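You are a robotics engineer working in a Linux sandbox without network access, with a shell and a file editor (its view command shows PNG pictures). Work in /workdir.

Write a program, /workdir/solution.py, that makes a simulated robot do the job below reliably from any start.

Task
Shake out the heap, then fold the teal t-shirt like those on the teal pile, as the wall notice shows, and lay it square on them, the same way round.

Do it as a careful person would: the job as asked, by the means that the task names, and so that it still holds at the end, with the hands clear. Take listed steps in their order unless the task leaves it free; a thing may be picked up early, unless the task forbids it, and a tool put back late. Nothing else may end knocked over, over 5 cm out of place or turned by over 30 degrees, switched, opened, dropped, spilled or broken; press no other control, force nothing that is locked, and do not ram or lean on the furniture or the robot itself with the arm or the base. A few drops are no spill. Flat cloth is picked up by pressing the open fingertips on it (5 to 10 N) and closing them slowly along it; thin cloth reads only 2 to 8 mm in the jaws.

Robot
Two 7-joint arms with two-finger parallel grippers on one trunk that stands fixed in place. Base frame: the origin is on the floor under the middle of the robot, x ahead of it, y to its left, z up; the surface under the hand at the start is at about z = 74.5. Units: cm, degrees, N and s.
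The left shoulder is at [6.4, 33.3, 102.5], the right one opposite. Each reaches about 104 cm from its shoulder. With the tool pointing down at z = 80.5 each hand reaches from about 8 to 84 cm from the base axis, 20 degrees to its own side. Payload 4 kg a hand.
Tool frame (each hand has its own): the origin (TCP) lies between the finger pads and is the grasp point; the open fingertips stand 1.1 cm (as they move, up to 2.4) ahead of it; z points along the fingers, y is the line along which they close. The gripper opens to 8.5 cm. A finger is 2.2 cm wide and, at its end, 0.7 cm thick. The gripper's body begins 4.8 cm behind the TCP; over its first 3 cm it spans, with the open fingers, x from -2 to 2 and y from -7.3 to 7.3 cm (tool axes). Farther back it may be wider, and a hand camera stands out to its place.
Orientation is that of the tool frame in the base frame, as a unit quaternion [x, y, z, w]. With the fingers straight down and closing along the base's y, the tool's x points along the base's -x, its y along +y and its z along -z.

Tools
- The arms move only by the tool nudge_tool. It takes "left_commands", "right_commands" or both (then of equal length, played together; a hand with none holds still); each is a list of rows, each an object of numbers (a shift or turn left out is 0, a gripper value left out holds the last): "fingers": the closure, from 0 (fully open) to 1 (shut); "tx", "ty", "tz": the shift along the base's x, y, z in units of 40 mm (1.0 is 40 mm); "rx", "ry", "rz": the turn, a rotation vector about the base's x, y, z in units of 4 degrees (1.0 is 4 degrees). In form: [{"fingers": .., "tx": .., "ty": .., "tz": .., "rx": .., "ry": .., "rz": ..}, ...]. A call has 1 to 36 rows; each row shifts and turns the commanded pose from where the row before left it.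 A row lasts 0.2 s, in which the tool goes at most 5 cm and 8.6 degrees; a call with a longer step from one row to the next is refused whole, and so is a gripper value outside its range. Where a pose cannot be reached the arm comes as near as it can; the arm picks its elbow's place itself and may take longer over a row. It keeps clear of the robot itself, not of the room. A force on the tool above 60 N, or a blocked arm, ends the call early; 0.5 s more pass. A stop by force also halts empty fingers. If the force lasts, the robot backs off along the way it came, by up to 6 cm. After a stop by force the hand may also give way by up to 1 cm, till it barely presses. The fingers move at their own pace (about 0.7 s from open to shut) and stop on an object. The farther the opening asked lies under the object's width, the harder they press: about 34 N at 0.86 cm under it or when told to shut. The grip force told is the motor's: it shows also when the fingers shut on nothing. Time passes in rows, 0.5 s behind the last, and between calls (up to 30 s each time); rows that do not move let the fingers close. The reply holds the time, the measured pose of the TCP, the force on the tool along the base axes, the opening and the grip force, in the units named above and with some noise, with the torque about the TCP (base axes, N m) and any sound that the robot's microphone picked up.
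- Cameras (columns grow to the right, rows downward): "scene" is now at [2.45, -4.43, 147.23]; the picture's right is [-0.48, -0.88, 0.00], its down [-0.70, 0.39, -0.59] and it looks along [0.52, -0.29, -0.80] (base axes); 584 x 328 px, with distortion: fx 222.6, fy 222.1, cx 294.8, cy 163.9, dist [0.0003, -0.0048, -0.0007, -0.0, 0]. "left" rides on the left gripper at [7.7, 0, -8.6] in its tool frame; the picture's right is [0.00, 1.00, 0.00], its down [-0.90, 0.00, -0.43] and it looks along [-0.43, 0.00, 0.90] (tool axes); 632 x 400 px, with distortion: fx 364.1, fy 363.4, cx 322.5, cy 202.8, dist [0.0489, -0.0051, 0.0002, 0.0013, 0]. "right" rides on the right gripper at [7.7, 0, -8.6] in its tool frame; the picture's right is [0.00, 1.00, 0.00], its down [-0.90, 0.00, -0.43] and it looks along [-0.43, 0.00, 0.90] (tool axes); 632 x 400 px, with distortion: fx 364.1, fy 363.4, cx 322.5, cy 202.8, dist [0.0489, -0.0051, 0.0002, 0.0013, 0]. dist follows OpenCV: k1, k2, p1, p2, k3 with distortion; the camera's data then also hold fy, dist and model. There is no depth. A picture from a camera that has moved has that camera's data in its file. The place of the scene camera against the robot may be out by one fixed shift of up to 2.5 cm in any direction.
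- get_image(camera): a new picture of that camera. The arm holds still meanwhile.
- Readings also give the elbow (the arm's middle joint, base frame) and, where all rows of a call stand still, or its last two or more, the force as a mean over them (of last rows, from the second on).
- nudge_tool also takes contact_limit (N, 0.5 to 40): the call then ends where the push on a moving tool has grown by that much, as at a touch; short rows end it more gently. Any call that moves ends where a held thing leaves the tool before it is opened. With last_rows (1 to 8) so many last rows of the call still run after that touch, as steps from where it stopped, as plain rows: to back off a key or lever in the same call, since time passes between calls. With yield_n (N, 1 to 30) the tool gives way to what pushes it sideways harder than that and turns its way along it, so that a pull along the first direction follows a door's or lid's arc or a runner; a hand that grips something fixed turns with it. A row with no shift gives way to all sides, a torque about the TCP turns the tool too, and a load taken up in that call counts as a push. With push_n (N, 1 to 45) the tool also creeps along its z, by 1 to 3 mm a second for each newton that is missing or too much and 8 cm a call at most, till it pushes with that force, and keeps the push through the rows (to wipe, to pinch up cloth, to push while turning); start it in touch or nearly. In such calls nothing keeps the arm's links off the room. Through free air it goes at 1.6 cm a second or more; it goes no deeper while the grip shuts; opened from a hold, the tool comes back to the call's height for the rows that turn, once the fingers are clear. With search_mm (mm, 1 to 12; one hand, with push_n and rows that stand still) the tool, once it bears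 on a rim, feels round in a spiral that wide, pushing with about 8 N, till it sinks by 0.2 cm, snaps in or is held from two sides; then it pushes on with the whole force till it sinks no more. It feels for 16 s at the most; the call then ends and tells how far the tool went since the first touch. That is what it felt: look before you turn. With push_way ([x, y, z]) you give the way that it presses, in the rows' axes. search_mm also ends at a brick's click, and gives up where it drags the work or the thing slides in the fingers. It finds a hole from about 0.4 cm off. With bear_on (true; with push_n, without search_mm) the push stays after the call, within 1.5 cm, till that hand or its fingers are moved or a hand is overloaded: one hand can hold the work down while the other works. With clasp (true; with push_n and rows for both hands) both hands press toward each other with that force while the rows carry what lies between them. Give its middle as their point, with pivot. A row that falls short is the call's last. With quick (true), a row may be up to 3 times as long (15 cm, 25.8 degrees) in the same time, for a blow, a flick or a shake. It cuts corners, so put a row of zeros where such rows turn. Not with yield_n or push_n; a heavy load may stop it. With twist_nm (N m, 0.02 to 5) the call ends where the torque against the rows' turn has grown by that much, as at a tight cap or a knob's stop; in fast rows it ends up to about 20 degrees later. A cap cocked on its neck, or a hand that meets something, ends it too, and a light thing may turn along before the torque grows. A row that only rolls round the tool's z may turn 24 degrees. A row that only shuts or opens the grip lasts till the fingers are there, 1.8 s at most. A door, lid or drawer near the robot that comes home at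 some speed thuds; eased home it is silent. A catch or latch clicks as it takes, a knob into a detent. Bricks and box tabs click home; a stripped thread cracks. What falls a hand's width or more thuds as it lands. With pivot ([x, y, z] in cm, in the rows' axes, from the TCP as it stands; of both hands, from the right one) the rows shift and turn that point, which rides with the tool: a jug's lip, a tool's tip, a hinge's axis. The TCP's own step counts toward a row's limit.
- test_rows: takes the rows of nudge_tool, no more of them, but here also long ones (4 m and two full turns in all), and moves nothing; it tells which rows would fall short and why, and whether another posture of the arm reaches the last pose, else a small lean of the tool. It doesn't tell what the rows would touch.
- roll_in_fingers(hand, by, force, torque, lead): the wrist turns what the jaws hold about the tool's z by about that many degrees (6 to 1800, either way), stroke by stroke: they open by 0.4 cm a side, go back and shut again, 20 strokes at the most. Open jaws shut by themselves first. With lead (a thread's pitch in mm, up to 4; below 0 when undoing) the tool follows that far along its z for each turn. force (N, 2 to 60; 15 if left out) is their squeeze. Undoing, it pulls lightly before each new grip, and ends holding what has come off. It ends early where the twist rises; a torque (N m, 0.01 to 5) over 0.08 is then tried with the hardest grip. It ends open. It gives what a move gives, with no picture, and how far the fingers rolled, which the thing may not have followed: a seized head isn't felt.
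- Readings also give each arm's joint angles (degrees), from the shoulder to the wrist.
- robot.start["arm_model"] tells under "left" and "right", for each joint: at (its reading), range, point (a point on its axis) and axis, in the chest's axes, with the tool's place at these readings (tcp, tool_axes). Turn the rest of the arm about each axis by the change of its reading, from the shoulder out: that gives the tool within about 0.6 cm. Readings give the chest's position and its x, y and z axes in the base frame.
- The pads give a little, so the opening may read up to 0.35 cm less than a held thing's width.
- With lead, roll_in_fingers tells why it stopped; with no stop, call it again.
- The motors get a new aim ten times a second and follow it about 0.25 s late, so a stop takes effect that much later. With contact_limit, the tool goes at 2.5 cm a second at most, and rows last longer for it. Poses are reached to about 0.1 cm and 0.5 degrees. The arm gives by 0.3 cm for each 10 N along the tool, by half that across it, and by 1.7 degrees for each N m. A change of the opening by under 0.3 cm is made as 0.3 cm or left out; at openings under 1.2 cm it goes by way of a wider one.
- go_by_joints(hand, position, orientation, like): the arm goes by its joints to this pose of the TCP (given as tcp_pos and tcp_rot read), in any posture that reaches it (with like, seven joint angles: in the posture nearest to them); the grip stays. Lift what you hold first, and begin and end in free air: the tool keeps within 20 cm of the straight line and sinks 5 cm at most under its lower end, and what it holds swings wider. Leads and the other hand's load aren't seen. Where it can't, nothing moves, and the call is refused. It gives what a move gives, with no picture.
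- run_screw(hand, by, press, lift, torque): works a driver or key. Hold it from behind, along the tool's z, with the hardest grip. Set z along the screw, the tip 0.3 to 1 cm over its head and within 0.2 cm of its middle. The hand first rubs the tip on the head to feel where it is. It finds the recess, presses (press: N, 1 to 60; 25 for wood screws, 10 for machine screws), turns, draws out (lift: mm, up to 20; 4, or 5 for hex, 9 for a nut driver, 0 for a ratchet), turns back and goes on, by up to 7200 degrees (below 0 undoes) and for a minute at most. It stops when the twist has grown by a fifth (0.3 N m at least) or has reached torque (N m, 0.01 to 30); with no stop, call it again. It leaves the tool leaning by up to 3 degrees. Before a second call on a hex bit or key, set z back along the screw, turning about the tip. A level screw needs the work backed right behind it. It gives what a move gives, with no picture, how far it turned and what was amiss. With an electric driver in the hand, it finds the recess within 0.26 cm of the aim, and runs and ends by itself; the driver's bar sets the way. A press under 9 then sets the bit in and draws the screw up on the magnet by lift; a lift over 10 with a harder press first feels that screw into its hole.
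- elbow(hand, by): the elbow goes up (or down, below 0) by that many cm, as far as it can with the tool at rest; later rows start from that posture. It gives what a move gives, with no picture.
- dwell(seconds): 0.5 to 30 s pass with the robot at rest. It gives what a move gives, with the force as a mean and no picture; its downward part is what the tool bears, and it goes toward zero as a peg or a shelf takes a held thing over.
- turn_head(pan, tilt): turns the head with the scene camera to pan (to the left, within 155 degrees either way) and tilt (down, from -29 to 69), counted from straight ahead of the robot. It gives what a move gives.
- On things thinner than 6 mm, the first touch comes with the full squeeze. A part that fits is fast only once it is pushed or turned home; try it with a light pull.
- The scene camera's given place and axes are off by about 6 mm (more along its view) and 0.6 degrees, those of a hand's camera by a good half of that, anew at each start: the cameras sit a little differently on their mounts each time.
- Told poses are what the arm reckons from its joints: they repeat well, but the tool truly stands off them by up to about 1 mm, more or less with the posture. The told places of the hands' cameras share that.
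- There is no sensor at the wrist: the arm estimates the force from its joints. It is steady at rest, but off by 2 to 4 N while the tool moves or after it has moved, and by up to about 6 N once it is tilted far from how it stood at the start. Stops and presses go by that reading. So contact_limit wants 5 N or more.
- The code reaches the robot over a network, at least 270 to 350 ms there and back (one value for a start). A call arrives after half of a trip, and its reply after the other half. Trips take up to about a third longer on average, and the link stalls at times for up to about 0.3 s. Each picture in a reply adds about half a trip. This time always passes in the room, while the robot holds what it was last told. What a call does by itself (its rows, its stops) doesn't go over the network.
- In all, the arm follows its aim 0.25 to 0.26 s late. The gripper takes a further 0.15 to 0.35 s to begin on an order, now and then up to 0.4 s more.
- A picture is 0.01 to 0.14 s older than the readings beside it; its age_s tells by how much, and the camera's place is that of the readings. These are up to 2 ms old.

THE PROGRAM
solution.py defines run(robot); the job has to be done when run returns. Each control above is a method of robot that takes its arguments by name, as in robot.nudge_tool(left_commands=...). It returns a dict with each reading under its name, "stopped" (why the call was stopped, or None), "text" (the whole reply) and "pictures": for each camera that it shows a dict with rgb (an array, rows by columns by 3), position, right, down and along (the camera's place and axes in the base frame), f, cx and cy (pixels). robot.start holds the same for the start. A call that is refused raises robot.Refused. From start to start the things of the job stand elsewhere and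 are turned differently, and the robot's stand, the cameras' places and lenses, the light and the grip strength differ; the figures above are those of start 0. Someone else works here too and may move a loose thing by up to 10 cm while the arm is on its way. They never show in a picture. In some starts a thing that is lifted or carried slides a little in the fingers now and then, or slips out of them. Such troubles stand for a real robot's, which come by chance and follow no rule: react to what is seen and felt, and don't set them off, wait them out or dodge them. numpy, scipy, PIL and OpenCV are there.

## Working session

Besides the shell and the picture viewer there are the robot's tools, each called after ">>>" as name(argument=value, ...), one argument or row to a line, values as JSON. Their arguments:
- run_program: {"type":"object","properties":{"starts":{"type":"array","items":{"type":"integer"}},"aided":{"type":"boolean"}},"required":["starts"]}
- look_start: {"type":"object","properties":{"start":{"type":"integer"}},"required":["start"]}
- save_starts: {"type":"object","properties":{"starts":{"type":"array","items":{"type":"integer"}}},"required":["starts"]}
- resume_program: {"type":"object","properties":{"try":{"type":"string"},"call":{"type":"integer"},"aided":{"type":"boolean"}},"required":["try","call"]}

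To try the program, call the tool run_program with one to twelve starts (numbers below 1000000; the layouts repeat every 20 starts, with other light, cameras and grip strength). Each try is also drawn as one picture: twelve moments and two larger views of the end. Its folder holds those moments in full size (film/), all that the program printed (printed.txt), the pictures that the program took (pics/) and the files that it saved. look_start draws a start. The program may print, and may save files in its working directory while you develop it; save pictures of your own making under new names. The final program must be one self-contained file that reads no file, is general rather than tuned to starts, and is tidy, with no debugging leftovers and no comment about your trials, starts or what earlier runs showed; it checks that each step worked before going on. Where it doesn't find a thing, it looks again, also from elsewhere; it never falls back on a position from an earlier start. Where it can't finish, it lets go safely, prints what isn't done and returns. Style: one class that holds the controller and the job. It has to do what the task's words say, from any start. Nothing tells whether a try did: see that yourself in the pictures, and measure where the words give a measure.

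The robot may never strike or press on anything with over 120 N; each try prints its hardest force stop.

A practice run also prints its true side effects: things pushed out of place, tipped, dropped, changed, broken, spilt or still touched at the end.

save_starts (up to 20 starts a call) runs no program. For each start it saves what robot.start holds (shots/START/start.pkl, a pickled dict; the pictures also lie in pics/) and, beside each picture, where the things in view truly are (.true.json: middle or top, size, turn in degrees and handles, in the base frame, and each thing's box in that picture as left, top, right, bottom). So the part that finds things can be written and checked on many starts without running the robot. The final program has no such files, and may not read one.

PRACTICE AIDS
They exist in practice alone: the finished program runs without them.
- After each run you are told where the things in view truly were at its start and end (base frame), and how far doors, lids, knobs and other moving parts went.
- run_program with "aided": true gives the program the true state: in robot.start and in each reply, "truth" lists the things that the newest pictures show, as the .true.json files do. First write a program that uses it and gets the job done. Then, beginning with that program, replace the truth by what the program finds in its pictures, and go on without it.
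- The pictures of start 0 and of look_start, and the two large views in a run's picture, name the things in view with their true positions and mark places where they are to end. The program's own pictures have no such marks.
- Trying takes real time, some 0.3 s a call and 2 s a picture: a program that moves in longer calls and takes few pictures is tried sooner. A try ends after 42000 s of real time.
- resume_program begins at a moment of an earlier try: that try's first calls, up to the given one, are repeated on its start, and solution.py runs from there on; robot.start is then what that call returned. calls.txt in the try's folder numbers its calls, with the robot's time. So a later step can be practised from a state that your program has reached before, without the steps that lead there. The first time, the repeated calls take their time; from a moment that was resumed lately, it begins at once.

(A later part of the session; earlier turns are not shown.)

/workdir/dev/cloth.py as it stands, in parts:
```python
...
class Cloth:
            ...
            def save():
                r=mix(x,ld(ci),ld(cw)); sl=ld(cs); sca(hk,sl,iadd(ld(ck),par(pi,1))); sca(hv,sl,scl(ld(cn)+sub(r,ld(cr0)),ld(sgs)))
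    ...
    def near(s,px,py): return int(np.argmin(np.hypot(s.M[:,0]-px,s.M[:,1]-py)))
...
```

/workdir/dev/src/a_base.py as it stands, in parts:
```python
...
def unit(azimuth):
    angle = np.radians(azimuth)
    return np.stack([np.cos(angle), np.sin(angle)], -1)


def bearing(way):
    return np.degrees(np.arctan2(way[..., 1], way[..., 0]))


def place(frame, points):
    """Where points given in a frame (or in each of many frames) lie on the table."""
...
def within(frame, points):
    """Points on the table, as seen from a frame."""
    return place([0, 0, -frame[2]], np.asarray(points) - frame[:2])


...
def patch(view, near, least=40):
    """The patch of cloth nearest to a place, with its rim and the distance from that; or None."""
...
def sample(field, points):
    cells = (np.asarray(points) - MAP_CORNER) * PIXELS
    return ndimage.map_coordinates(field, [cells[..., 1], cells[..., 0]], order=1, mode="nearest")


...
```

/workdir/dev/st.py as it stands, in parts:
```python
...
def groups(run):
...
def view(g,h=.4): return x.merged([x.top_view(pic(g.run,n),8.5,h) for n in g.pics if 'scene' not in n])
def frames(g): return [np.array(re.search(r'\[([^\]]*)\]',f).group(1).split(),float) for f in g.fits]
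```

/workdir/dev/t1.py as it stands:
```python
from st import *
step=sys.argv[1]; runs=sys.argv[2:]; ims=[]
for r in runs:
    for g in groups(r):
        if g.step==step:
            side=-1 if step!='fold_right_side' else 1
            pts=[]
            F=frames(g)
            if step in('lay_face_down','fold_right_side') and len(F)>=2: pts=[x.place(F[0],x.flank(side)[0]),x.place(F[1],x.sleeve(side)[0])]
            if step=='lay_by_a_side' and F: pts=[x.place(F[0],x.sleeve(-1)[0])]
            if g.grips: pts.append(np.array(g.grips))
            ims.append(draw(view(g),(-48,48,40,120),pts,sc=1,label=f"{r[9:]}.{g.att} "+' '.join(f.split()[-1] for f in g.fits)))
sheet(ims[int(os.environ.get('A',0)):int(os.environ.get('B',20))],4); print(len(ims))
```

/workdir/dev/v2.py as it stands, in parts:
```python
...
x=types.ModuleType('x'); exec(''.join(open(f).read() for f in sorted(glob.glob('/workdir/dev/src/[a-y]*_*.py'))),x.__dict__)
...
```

View /workdir/dev/o.png

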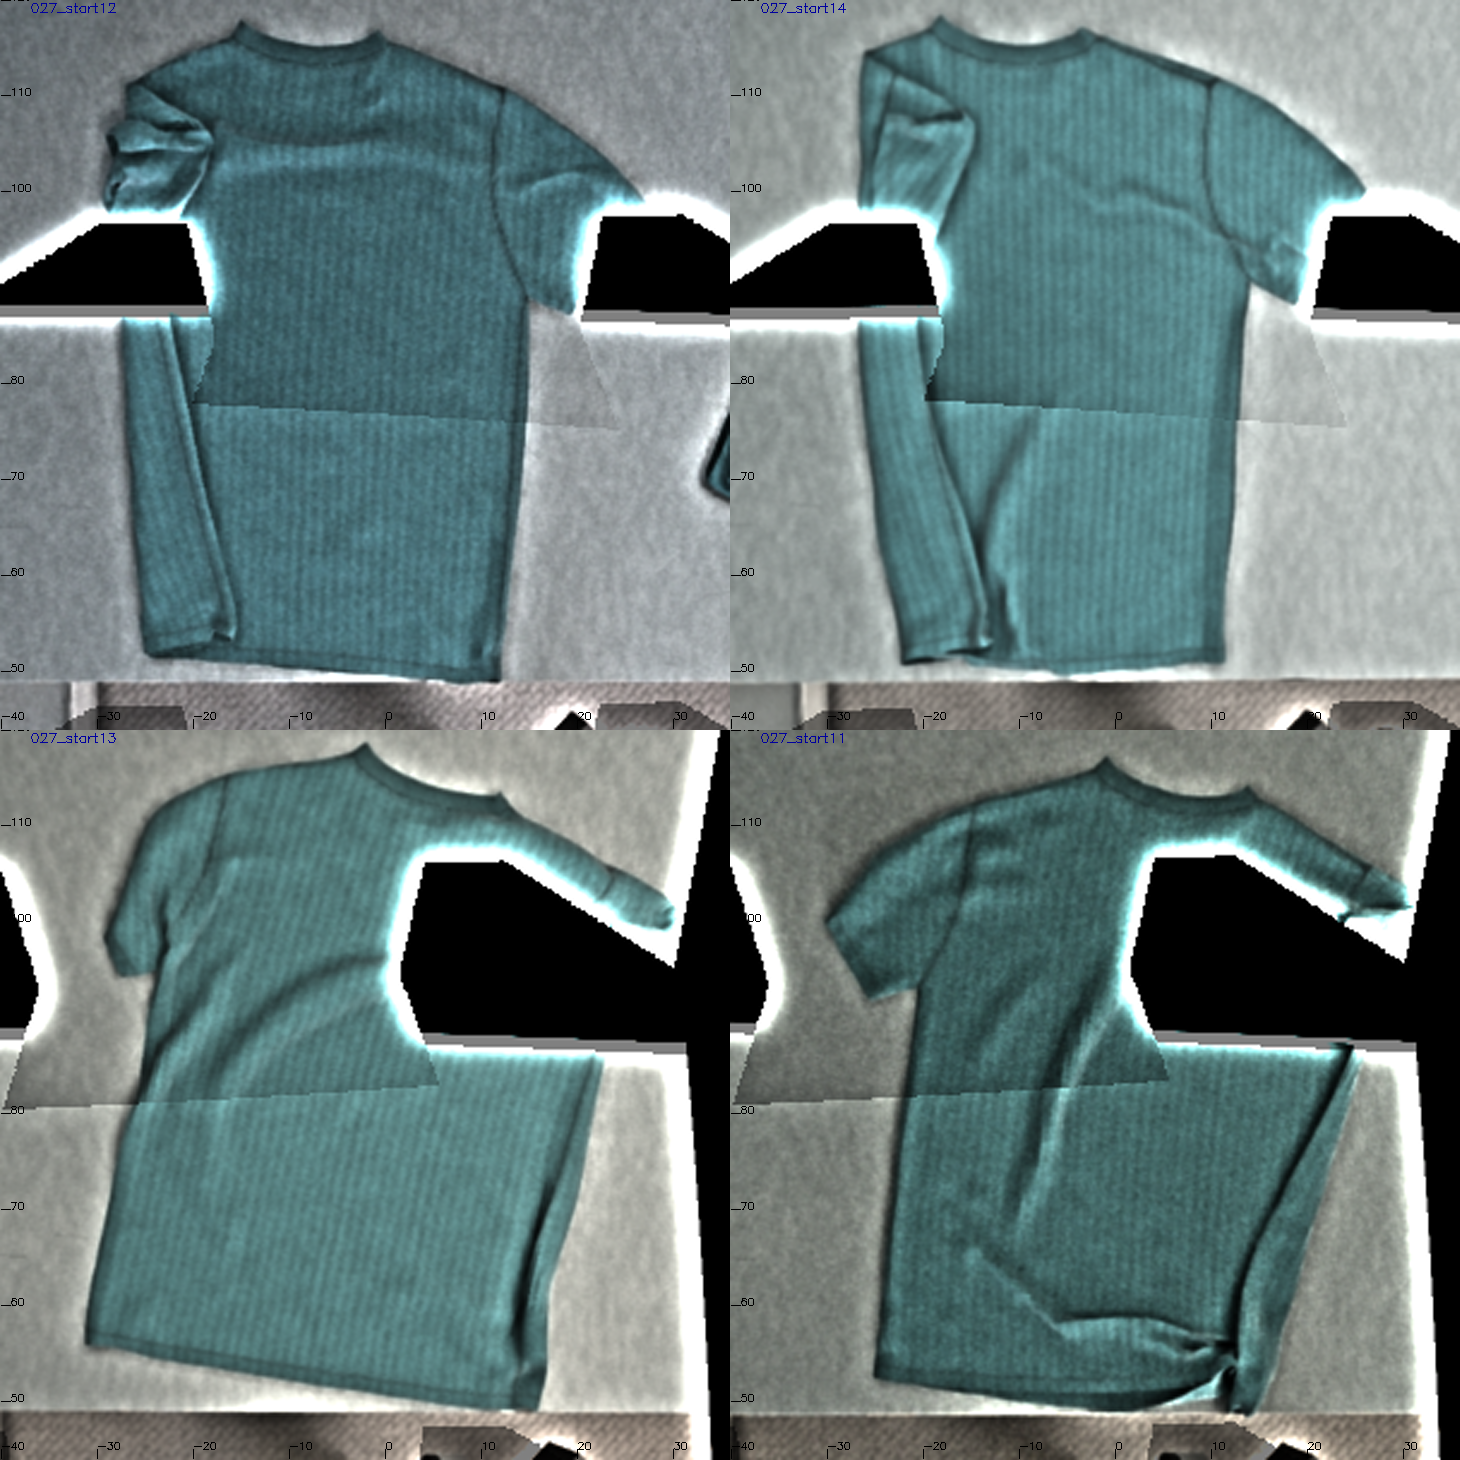

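```bash
cd /workdir/dev; cat > t6.py <<'E'
from st import *
from PIL import ImageDraw
S=11; im=Image.new('RGB',(90*S,76*S),'white'); d=ImageDraw.Draw(im); q=lambda p:((p[0]+45)*S,(72-p[1])*S)
for u in range(-45,45,5): d.line([q((u,-4)),q((u,72))],fill=(220,220,220)); d.text(q((u,-1.5)),str(u),fill='black')
for w in range(0,72,5): d.line([q((-45,w)),q((45,w))],fill=(220,220,220)); d.text(q((-45,w+1)),str(w),fill='black')
cols=['red','green','blue','orange','purple','black','brown','cyan']; k=0
for r,step,i in [(s,'fold_right_side',0) for s in (9,12,14,15,6,11)]+[(s,'lay_face_down',0) for s in (5,7,11,12)]+[(13,'lay_face_down',-2)]:
    g=[g for g in groups(f'027_start{r}') if g.step==step][i]; v=view(g); c=x.patch(v,(-5,80)); rim=c.rim[x.sample(c.seen,c.rim)>.9]
    F=frames(g); side=1 if step=='fold_right_side' else -1
    n=x.place(F[1],[0,67]); near=rim[np.linalg.norm(rim-n,axis=1)<11]; w=x.within(F[1],near)
    a=near[w[:,0]<0][np.argmax((w[:,1]+.5*np.abs(w[:,0]).clip(0,7)-.3*(np.abs(w[:,0])-7).clip(0))[w[:,0]<0])]; b=near[w[:,0]>0][np.argmax((w[:,1]+.5*np.abs(w[:,0]).clip(0,7)-.3*(np.abs(w[:,0])-7).clip(0))[w[:,0]>0])]
    t=x.bearing(b-a); turn=F[0][2]; fr=np.r_[(a+b)/2-66*x.unit(turn+90),turn]
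    print(r,step,'neck width',np.linalg.norm(a-b).round(1),'neck turn',t.round(1),'flank turn',turn)
    for p in x.within(fr,rim):
        if p[0]*side>-9: d.point(q(p),fill=cols[k%8]); d.ellipse([np.array(q(p))[0]-1,q(p)[1]-1,q(p)[0]+1,q(p)[1]+1],fill=cols[k%8])
    k+=1
im.save('o.png')
E
python3 t6.py; python3 - <<'E'
import os
os.system('cd /workdir/dev; cp o.png o2.png; B=24 python3 t1.py lay_by_a_side 027_start4 027_start5 027_start6 027_start7 027_start8 027_start9 027_start10 027_start12 027_start13')
E
```

```text
9 fold_right_side neck width 15.1 neck turn -6.6 flank turn -4.1
12 fold_right_side neck width 14.3 neck turn -3.6 flank turn -5.4
14 fold_right_side neck width 14.6 neck turn -4.6 flank turn -3.3
15 fold_right_side neck width 14.4 neck turn -3.6 flank turn -6.0
6 fold_right_side neck width 14.1 neck turn -0.7 flank turn -3.7
11 fold_right_side neck width 14.5 neck turn -6.0 flank turn -3.6
5 lay_face_down neck width 15.9 neck turn -11.6 flank turn -1.5
7 lay_face_down neck width 14.7 neck turn -13.8 flank turn -8.4
11 lay_face_down neck width 14.7 neck turn -11.7 flank turn -6.6
12 lay_face_down neck width 14.1 neck turn -14.0 flank turn -10.3
13 lay_face_down neck width 14.7 neck turn -6.1 flank turn -8.1
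22
```

View /workdir/dev/o2.png

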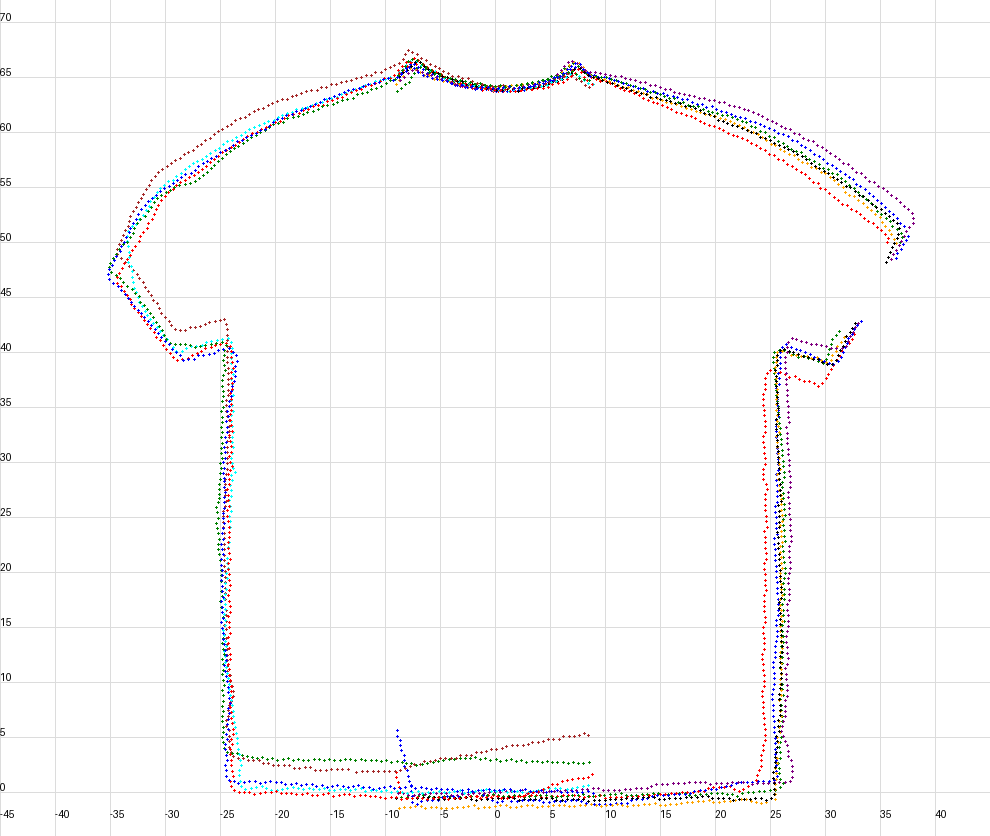

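View /workdir/dev/o.png

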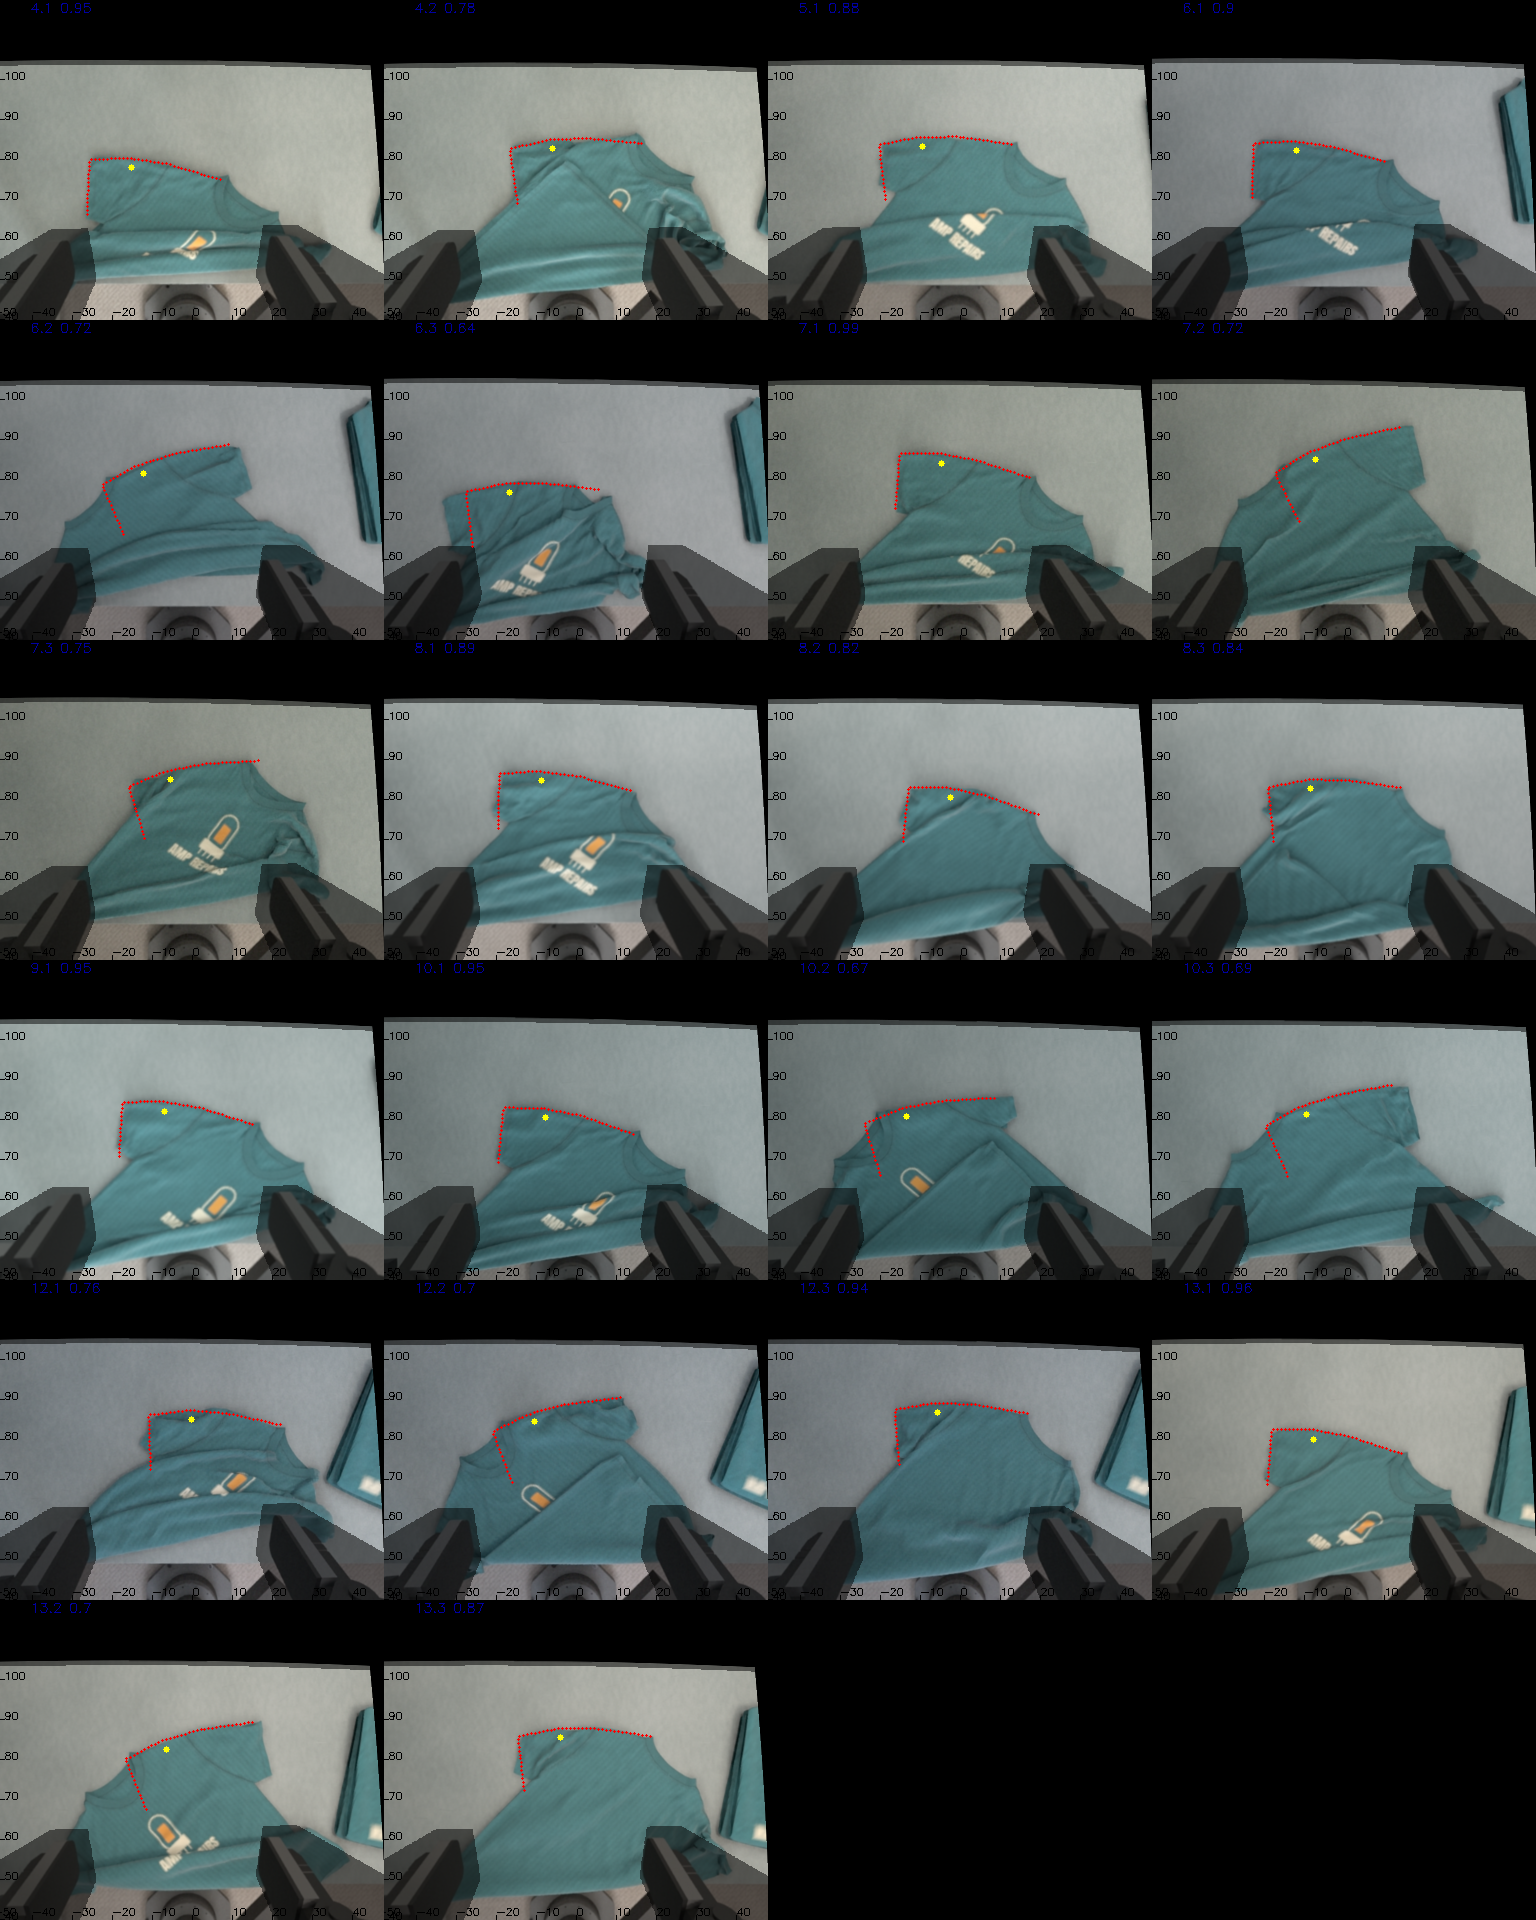

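```bash
cd /workdir; grep -n -B22 "up to 88 N" runs/027_start8/log.txt | grep -E "L\[|joints|elbow|==" | sed -E 's/F\[[^]]*\]//g' | cut -c1-190; echo; sed -n '/#71\[/,/#84\[/p' runs/027_start11/log.txt | grep -v pic | sed -E 's/F\[[^]]*\]//g' | cut -c1-200; echo;  sed -n '/#74\[/,/#80\[/p' runs/027_start9/log.txt | grep -v pic | sed -E 's/F\[[^]]*\]//g' | cut -c1-200; grep -B8 "up to 8 N" runs/027_start13/log.txt | grep -E "L\[|joints|elbow|==" | sed -E 's/F\[[^]]*\]//g' | cut -c1-190;
```

```text
105-#68[221.8|7583] hang_and_shake<attempt(25) L[-31.1  52.   30. ]  g8.53 q27,36,-28,63,21,54,-9 R[31.  64.  11.1]  g0.52 q-46,23,23,113,-12,46,21
106-== spread_by_the_ends
109-#70[225.9|7818] pinch<spread_by_the_ends(12) L[-32.5  61.4   0.3]  g6.55 q54,77,4,30,31,62,-78
110-#71[228.2|7937] pinch<spread_by_the_ends(6) L[-32.3  61.5   1.9]  g0.73
111-== lay_by_a_side
112-#72[233.5|8193] look<lay_by_a_side(22) L[-33.8  59.4  19.5]  g0.68 q29,45,-21,74,36,23,-27 R[32.3 69.1 20.5]  g0.52 q-60,12,13,111,-19,46,36
113-#73[239.5|8489] look<lay_by_a_side(22) L[-34.2  49.    3.8]  g0.65 q27,54,-24,77,34,36,-23 R[-2. 72. 51.]  g8.53 q-15,12,-3,53,10,94,-30
121-== lay_face_down
122-#78[255.1|9285] look<find_side(31) L[ 4.7 54.3 12.3]  g0.65 q59,57,-29,58,42,43,-30 R[ 19.5 101.1  13.4]  g0.36 q-51,47,-11,71,13,36,-12
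123-#79[262.9|9439] look<find_side(30) L[-31.2  38.4  16.2]  g4.55 q17,36,-37,88,26,48,-8 R[-14.3  57.   50.1]  g8.53 q-4,12,-31,57,27,101,-63

#71[224.8|7499] turn_over<attempt(17) L[24.3 62.2  7.1]  g0.65 q80,76,7,31,-7,23,-41 R[21.2 83.4  6.8]  g0.43 q-91,69,-60,70,22,67,10
== check_stack
#74[232.1|8001] look<check_stack(26) L[30.3 62.9  8.7]  g2.05 q76,83,-30,29,78,16,-93 R[27.5 84.2  9.9]  g2.05 q-92,69,-60,59,20,78,15
   ! left hand out of reach, approached as far as the arm can: row 8 (row 8: the arm would meet the other arm; short by 1.0 cm and 0.0 degrees)
#75[233.9|8006] look<check_stack(18) L[30.3 62.9  9.1]  g2.05 q76,82,-30,29,78,16,-93 R[27.5 84.2 12.8]  g2.05 q-92,67,-62,58,20,81,14
   ! left hand out of reach, approached as far as the arm can: row 1 (row 1: the arm would meet the other arm; short by 3.9 cm and 0.0 degrees)
== let_go
#76[236.5|8023] let_go<attempt(21) L[30.3 62.9  9.3]  g4.57 q76,82,-30,29,78,16,-92 R[27.5 84.2 13. ]  g4.54 q-92,67,-62,58,20,82,14
   ! left hand out of reach, approached as far as the arm can: row 6 (row 6: the arm would meet the other arm; short by 2.6 cm and 1.0 degrees)
== let_go
#77[238.5|8029] let_go<attempt(21) L[30.3 62.9  9.3]  g4.57 q76,82,-30,29,78,16,-92 R[27.5 84.2 13.4]  g4.54 q-92,67,-62,58,20,82,14
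   ! left hand out of reach, approached as far as the arm can: row 6 (row 6: the arm would meet the other arm; short by 2.5 cm and 1.0 degrees)
A step went wrong (check stack: a place is out of reach).
== clear_pile
#78[243.0|8065] look<clear_pile(18) L[-16.7  44.2  14.7]  g4.57 q20,48,-56,89,56,43,-47 R[14.9 76.7 32.6]  g8.53 q-94,31,-68,80,14,72,-10
   ! the left upper arm leant on something, up to 37 N
   ! stopped in row 15 (left hand): the arm was blocked (upper arm on something outside); the commanded pose is now the measured one
== let_go
== let_go
A step went wrong (clear pile: a move was stopped: stopped in row 15 (left hand): the arm was blocked (upper arm on something outside); the commanded pose is now the measured one).
== clear_pile
#79[245.7|8073] look<clear_pile(5) R[ 2.6 69.2 51. ]  g8.53
#81[248.5] joints left like[ 26.  31. -18.  89.  18.  43. -47.] q[ 31.  40. -34.  90.  31.  33. -30.] None
#82[251.3] joints right like[-32.   6. -18.  61.  18.  95. -37.] q[-39.   6. -26.  62.  12.  92. -29.] None
   grips [('r', [1.1, 86.1], [0.0, 0.0, 98.0])]
#83[254.9|8128] pinch<clear_pile(13) R[ 1.1 86.2  3.7]  g6.05 q-36,56,-18,66,17,61,-20
#84[257.0|8235] pinch<clear_pile(6) R[ 1.2 86.1  6. ]  g0.00

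#74[224.5|7520] turn_over<attempt(17) L[22.6 63.1  7.3]  g0.73 q76,76,-2,30,4,24,-45 R[19.5 84.4  6.9]  g0.36 q-88,68,-58,69,19,66,12
== check_stack
#77[232.4|7852] look<check_stack(26) L[-34.   38.   15.6]  g2.03 q22,34,-23,88,14,46,1 R[ 8.8 69.8 51. ]  g8.53 q-80,9,-66,63,17,92,-25
#79[235.9] joints right like[-44.   3. -18.  63.  18.  92. -25.] q[-54.   4. -30.  64.   8.  91. -19.] None
#80[237.6|7868] attempt(4) R[18.8 69.9 38.9]  g8.53
#91[290.3] joints right like[-17.  38. -18.  25.  18.  82. -37.] q[-16.  38. -11.  25.  26.  78. -32.] None
#92[294.3|9989] pinch<lay_face_down(14) L[-29.8  59.3   0.3]  g4.49 q36,76,-30,28,27,67,8 R[-24.4 110.1   0.9]  g5.54 q-1,86,18,28,46,36,-84
```

```bash
cd /workdir/dev; cat kin.py | head -90; cat dry2.py; wc -l mock.py script.py cloth.py hands.py
```

```text
import numpy as np, pickle
from scipy.spatial.transform import Rotation as Rot
V=np.array([.70711,-.70711,0]);U=np.array([-.70711,-.70711,0]);Z=np.array([0,0,1.])
def T(u,v,z): return U*u+V*v+Z*z
def toT(p): p=np.asarray(p,float); return np.stack([p@U,p@V,p[...,2]],-1)
def frame(z,x):
    z=np.array(z,float); z/=np.linalg.norm(z); x=np.array(x,float); x=x-z*(x@z); x/=np.linalg.norm(x)
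    return np.array([x,np.cross(z,x),z]).T
def tool(az,tilt,roll=0):
    """fingers lean by tilt toward table azimuth az (0 = +u, 90 = +v); camera on top"""
    a,t=np.radians([az,tilt]); h=U*np.cos(a)+V*np.sin(a)
    R=frame(h*np.sin(t)-Z*np.cos(t),h*np.cos(t)+Z*np.sin(t))
    return R@Rot.from_rotvec([0,0,np.radians(roll)]).as_matrix()
def rod(a,t):
    K=np.array([[0,-a[2],a[1]],[a[2],0,-a[0]],[-a[1],a[0],0]]); return np.eye(3)+np.sin(t)*K+(1-np.cos(t))*K@K
class Arm:
    def __init__(s,start,h):
        m=start['arm_model'][h]; c=np.array(start['chest position'])
        s.q0=np.array(m['at']); s.lim=np.array(m['range']); s.P=np.array(m['point'])+c; s.A=np.array(m['axis']); s.A/=np.linalg.norm(s.A,axis=1)[:,None]
        s.tcp=np.array(m['tcp'])+c; s.R=np.array(m['tool_axes']).T; s.sh=s.P[1]
    def fk(s,q):
        R=np.eye(3); t=np.zeros(3); P=[];A=[]
        for p,a,d in zip(s.P,s.A,np.radians(q-s.q0)):
            P.append(R@p+t); A.append(R@a); r=rod(a,d); t=t+R@(p-r@p); R=R@r
        return R@s.tcp+t,R@s.R,np.array(P),np.array(A)
    def ik(s,p,R,q,n=60,up=0.5):
        q=np.array(q,float)
        for i in range(n):
            p1,R1,P,A=s.fk(q)
            e=np.r_[p-p1,30*Rot.from_matrix(R@R1.T).as_rotvec()]
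            J=np.r_[np.cross(A,p1-P).T,30*A.T]
            Ji=J.T@np.linalg.inv(J@J.T+4*np.eye(6))
            g=np.zeros(7); g[:3]=np.cross(A[:3],P[3]-P[:3])[:,2]*0.01*up*(i<n-10)
            d=Ji@e+g-Ji@(J@g); d*=min(1,.3/np.abs(d).max())
            q=np.clip(q+np.degrees(d),s.lim[:,0],s.lim[:,1])
        p1,R1,P,A=s.fk(q)
        return q,np.linalg.norm(p-p1),np.degrees(np.linalg.norm(Rot.from_matrix(R@R1.T).as_rotvec())),P
def links(arm,q):
    p,R,P,_=arm.fk(q); s=np.linspace(0,1,12)[:,None]
    return np.vstack([P[1]+(P[3]-P[1])*s,P[3]+(P[5]-P[3])*s,P[5]+(p-R[:,2]*5-P[5])*s])
def clearance(arms,ql,qr):
    a,b=links(arms['left'],ql),links(arms['right'],qr); d=np.linalg.norm(a[:,None]-b,axis=2); i,j=np.unravel_index(d.argmin(),d.shape)
    return round(float(d.min()),1),round(i/12,1),round(j/12,1)
"""dry2.py START [end.json]: kinematic run of solution.py with drawn pictures"""
import sys,os,json,importlib.util
sys.path.insert(0,'/workdir/dev'); os.environ['DRY']='1'; os.environ['START']=sys.argv[1]
from mock import *
import cv2
sp=importlib.util.spec_from_file_location('sol','/workdir/solution.py'); x=importlib.util.module_from_spec(sp); sp.loader.exec_module(x)
class M(Mock):
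    things={}
    def nudge_tool(s,**k):
        r=Mock.nudge_tool(s,**k); r['text']+=f"clear {s.clear} j6 {np.round(s.j6)} dq {s.dq:.0f}"*bool(s.clear[0]<14 or s.j6[0]<9 or s.dq>22 or s.j6[1]>112); return r
    def rep(s):
        r=Mock.rep(s)
        for h in s.arm:
            c,Rm,_,_=s.arm[h].fk(s.q[h]); z=c[2]-74.5+(2.4-x.fingertip_retreat(s.gap[h]))*Rm[2,2]-1.1*abs(Rm[2,0])-(s.gap[h]/2+.7)*abs(Rm[2,1]); r[h+'_ft_force']=np.array([0,0,max(0,-24*z)])
        return r
    def elbow(s,hand,by):
        c,Rm,_,_=s.arm[hand].fk(s.q[hand]); s.q[hand]=s.arm[hand].ik(c,Rm,s.q[hand],n=150,up=.5)[0]; s.t+=2; return s.rep()
    def get_image(s,camera):
        p=dict(s.start['pictures'][camera]); s.t+=.4
        if camera!='scene':
            c,Rm,_,_=s.arm[camera].fk(s.q[camera]); p.update(position=c+Rm@[7.7,0,-8.6],right=Rm@[0,1,0],down=Rm@[-.903,0,-.43],along=Rm@[-.43,0,.903])
        im=np.full(p['rgb'].shape,(150,160,158),np.uint8)
        for poly,z in s.things.values():
            P=x.outline(np.r_[poly,poly[:1]])[0]; cv2.fillPoly(im,[(np.stack(x.project(p,np.c_[P,0*P[:,0]+z]),1).clip(-3e3,3e3)*8).astype(np.int32)],(40,110,115),shift=3)
        p['rgb']=im; return {'pictures':{camera:p}}
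m=M(int(sys.argv[1]))
if len(sys.argv)>2:
    st=json.load(open(sys.argv[2]))
    for h in ('left','right'): m.q[h]=np.array(st[h+'_joint angles'],float); m.gap[h]=st[h+'_finger_gap']
    m.start={**m.start,**m.rep(),'pictures':m.start['pictures']}
def slab(F,w=28.6,h=37.2): return x.place(F,np.array([(-1,-1),(1,-1),(1,1),(-1,1)])*[w/2,h/2])
half=np.array([x.HEM,x.PIT,x.CUFF,x.TIP,x.SLEEVE_TOP,x.SHOULDER_END,x.NECK]); SHIRT=np.r_[half,[(0,64.5)],half[::-1]*[-1,1]]
def after(name,f):
    if hasattr(x.ShirtFolder,name):
        o=getattr(x.ShirtFolder,name)
        def w(c,*a,**k): r=o(c,*a,**k); f(c,*a); return r
        w.__name__=name; setattr(x.ShirtFolder,name,w)
m.things['pile']=slab(eval(os.environ.get('PILE','(65.7,76.2,-4)'))),3.3
after('push_pile',lambda c,g:m.things.update(pile=(slab(g),3.3)))
if os.path.exists('/workdir/dev/script.py'): exec(open('/workdir/dev/script.py').read())
os.makedirs('/tmp/dry',exist_ok=True); os.chdir('/tmp/dry'); x.run(m)
   36 mock.py
   35 script.py
  218 cloth.py
  107 hands.py
  396 total
```

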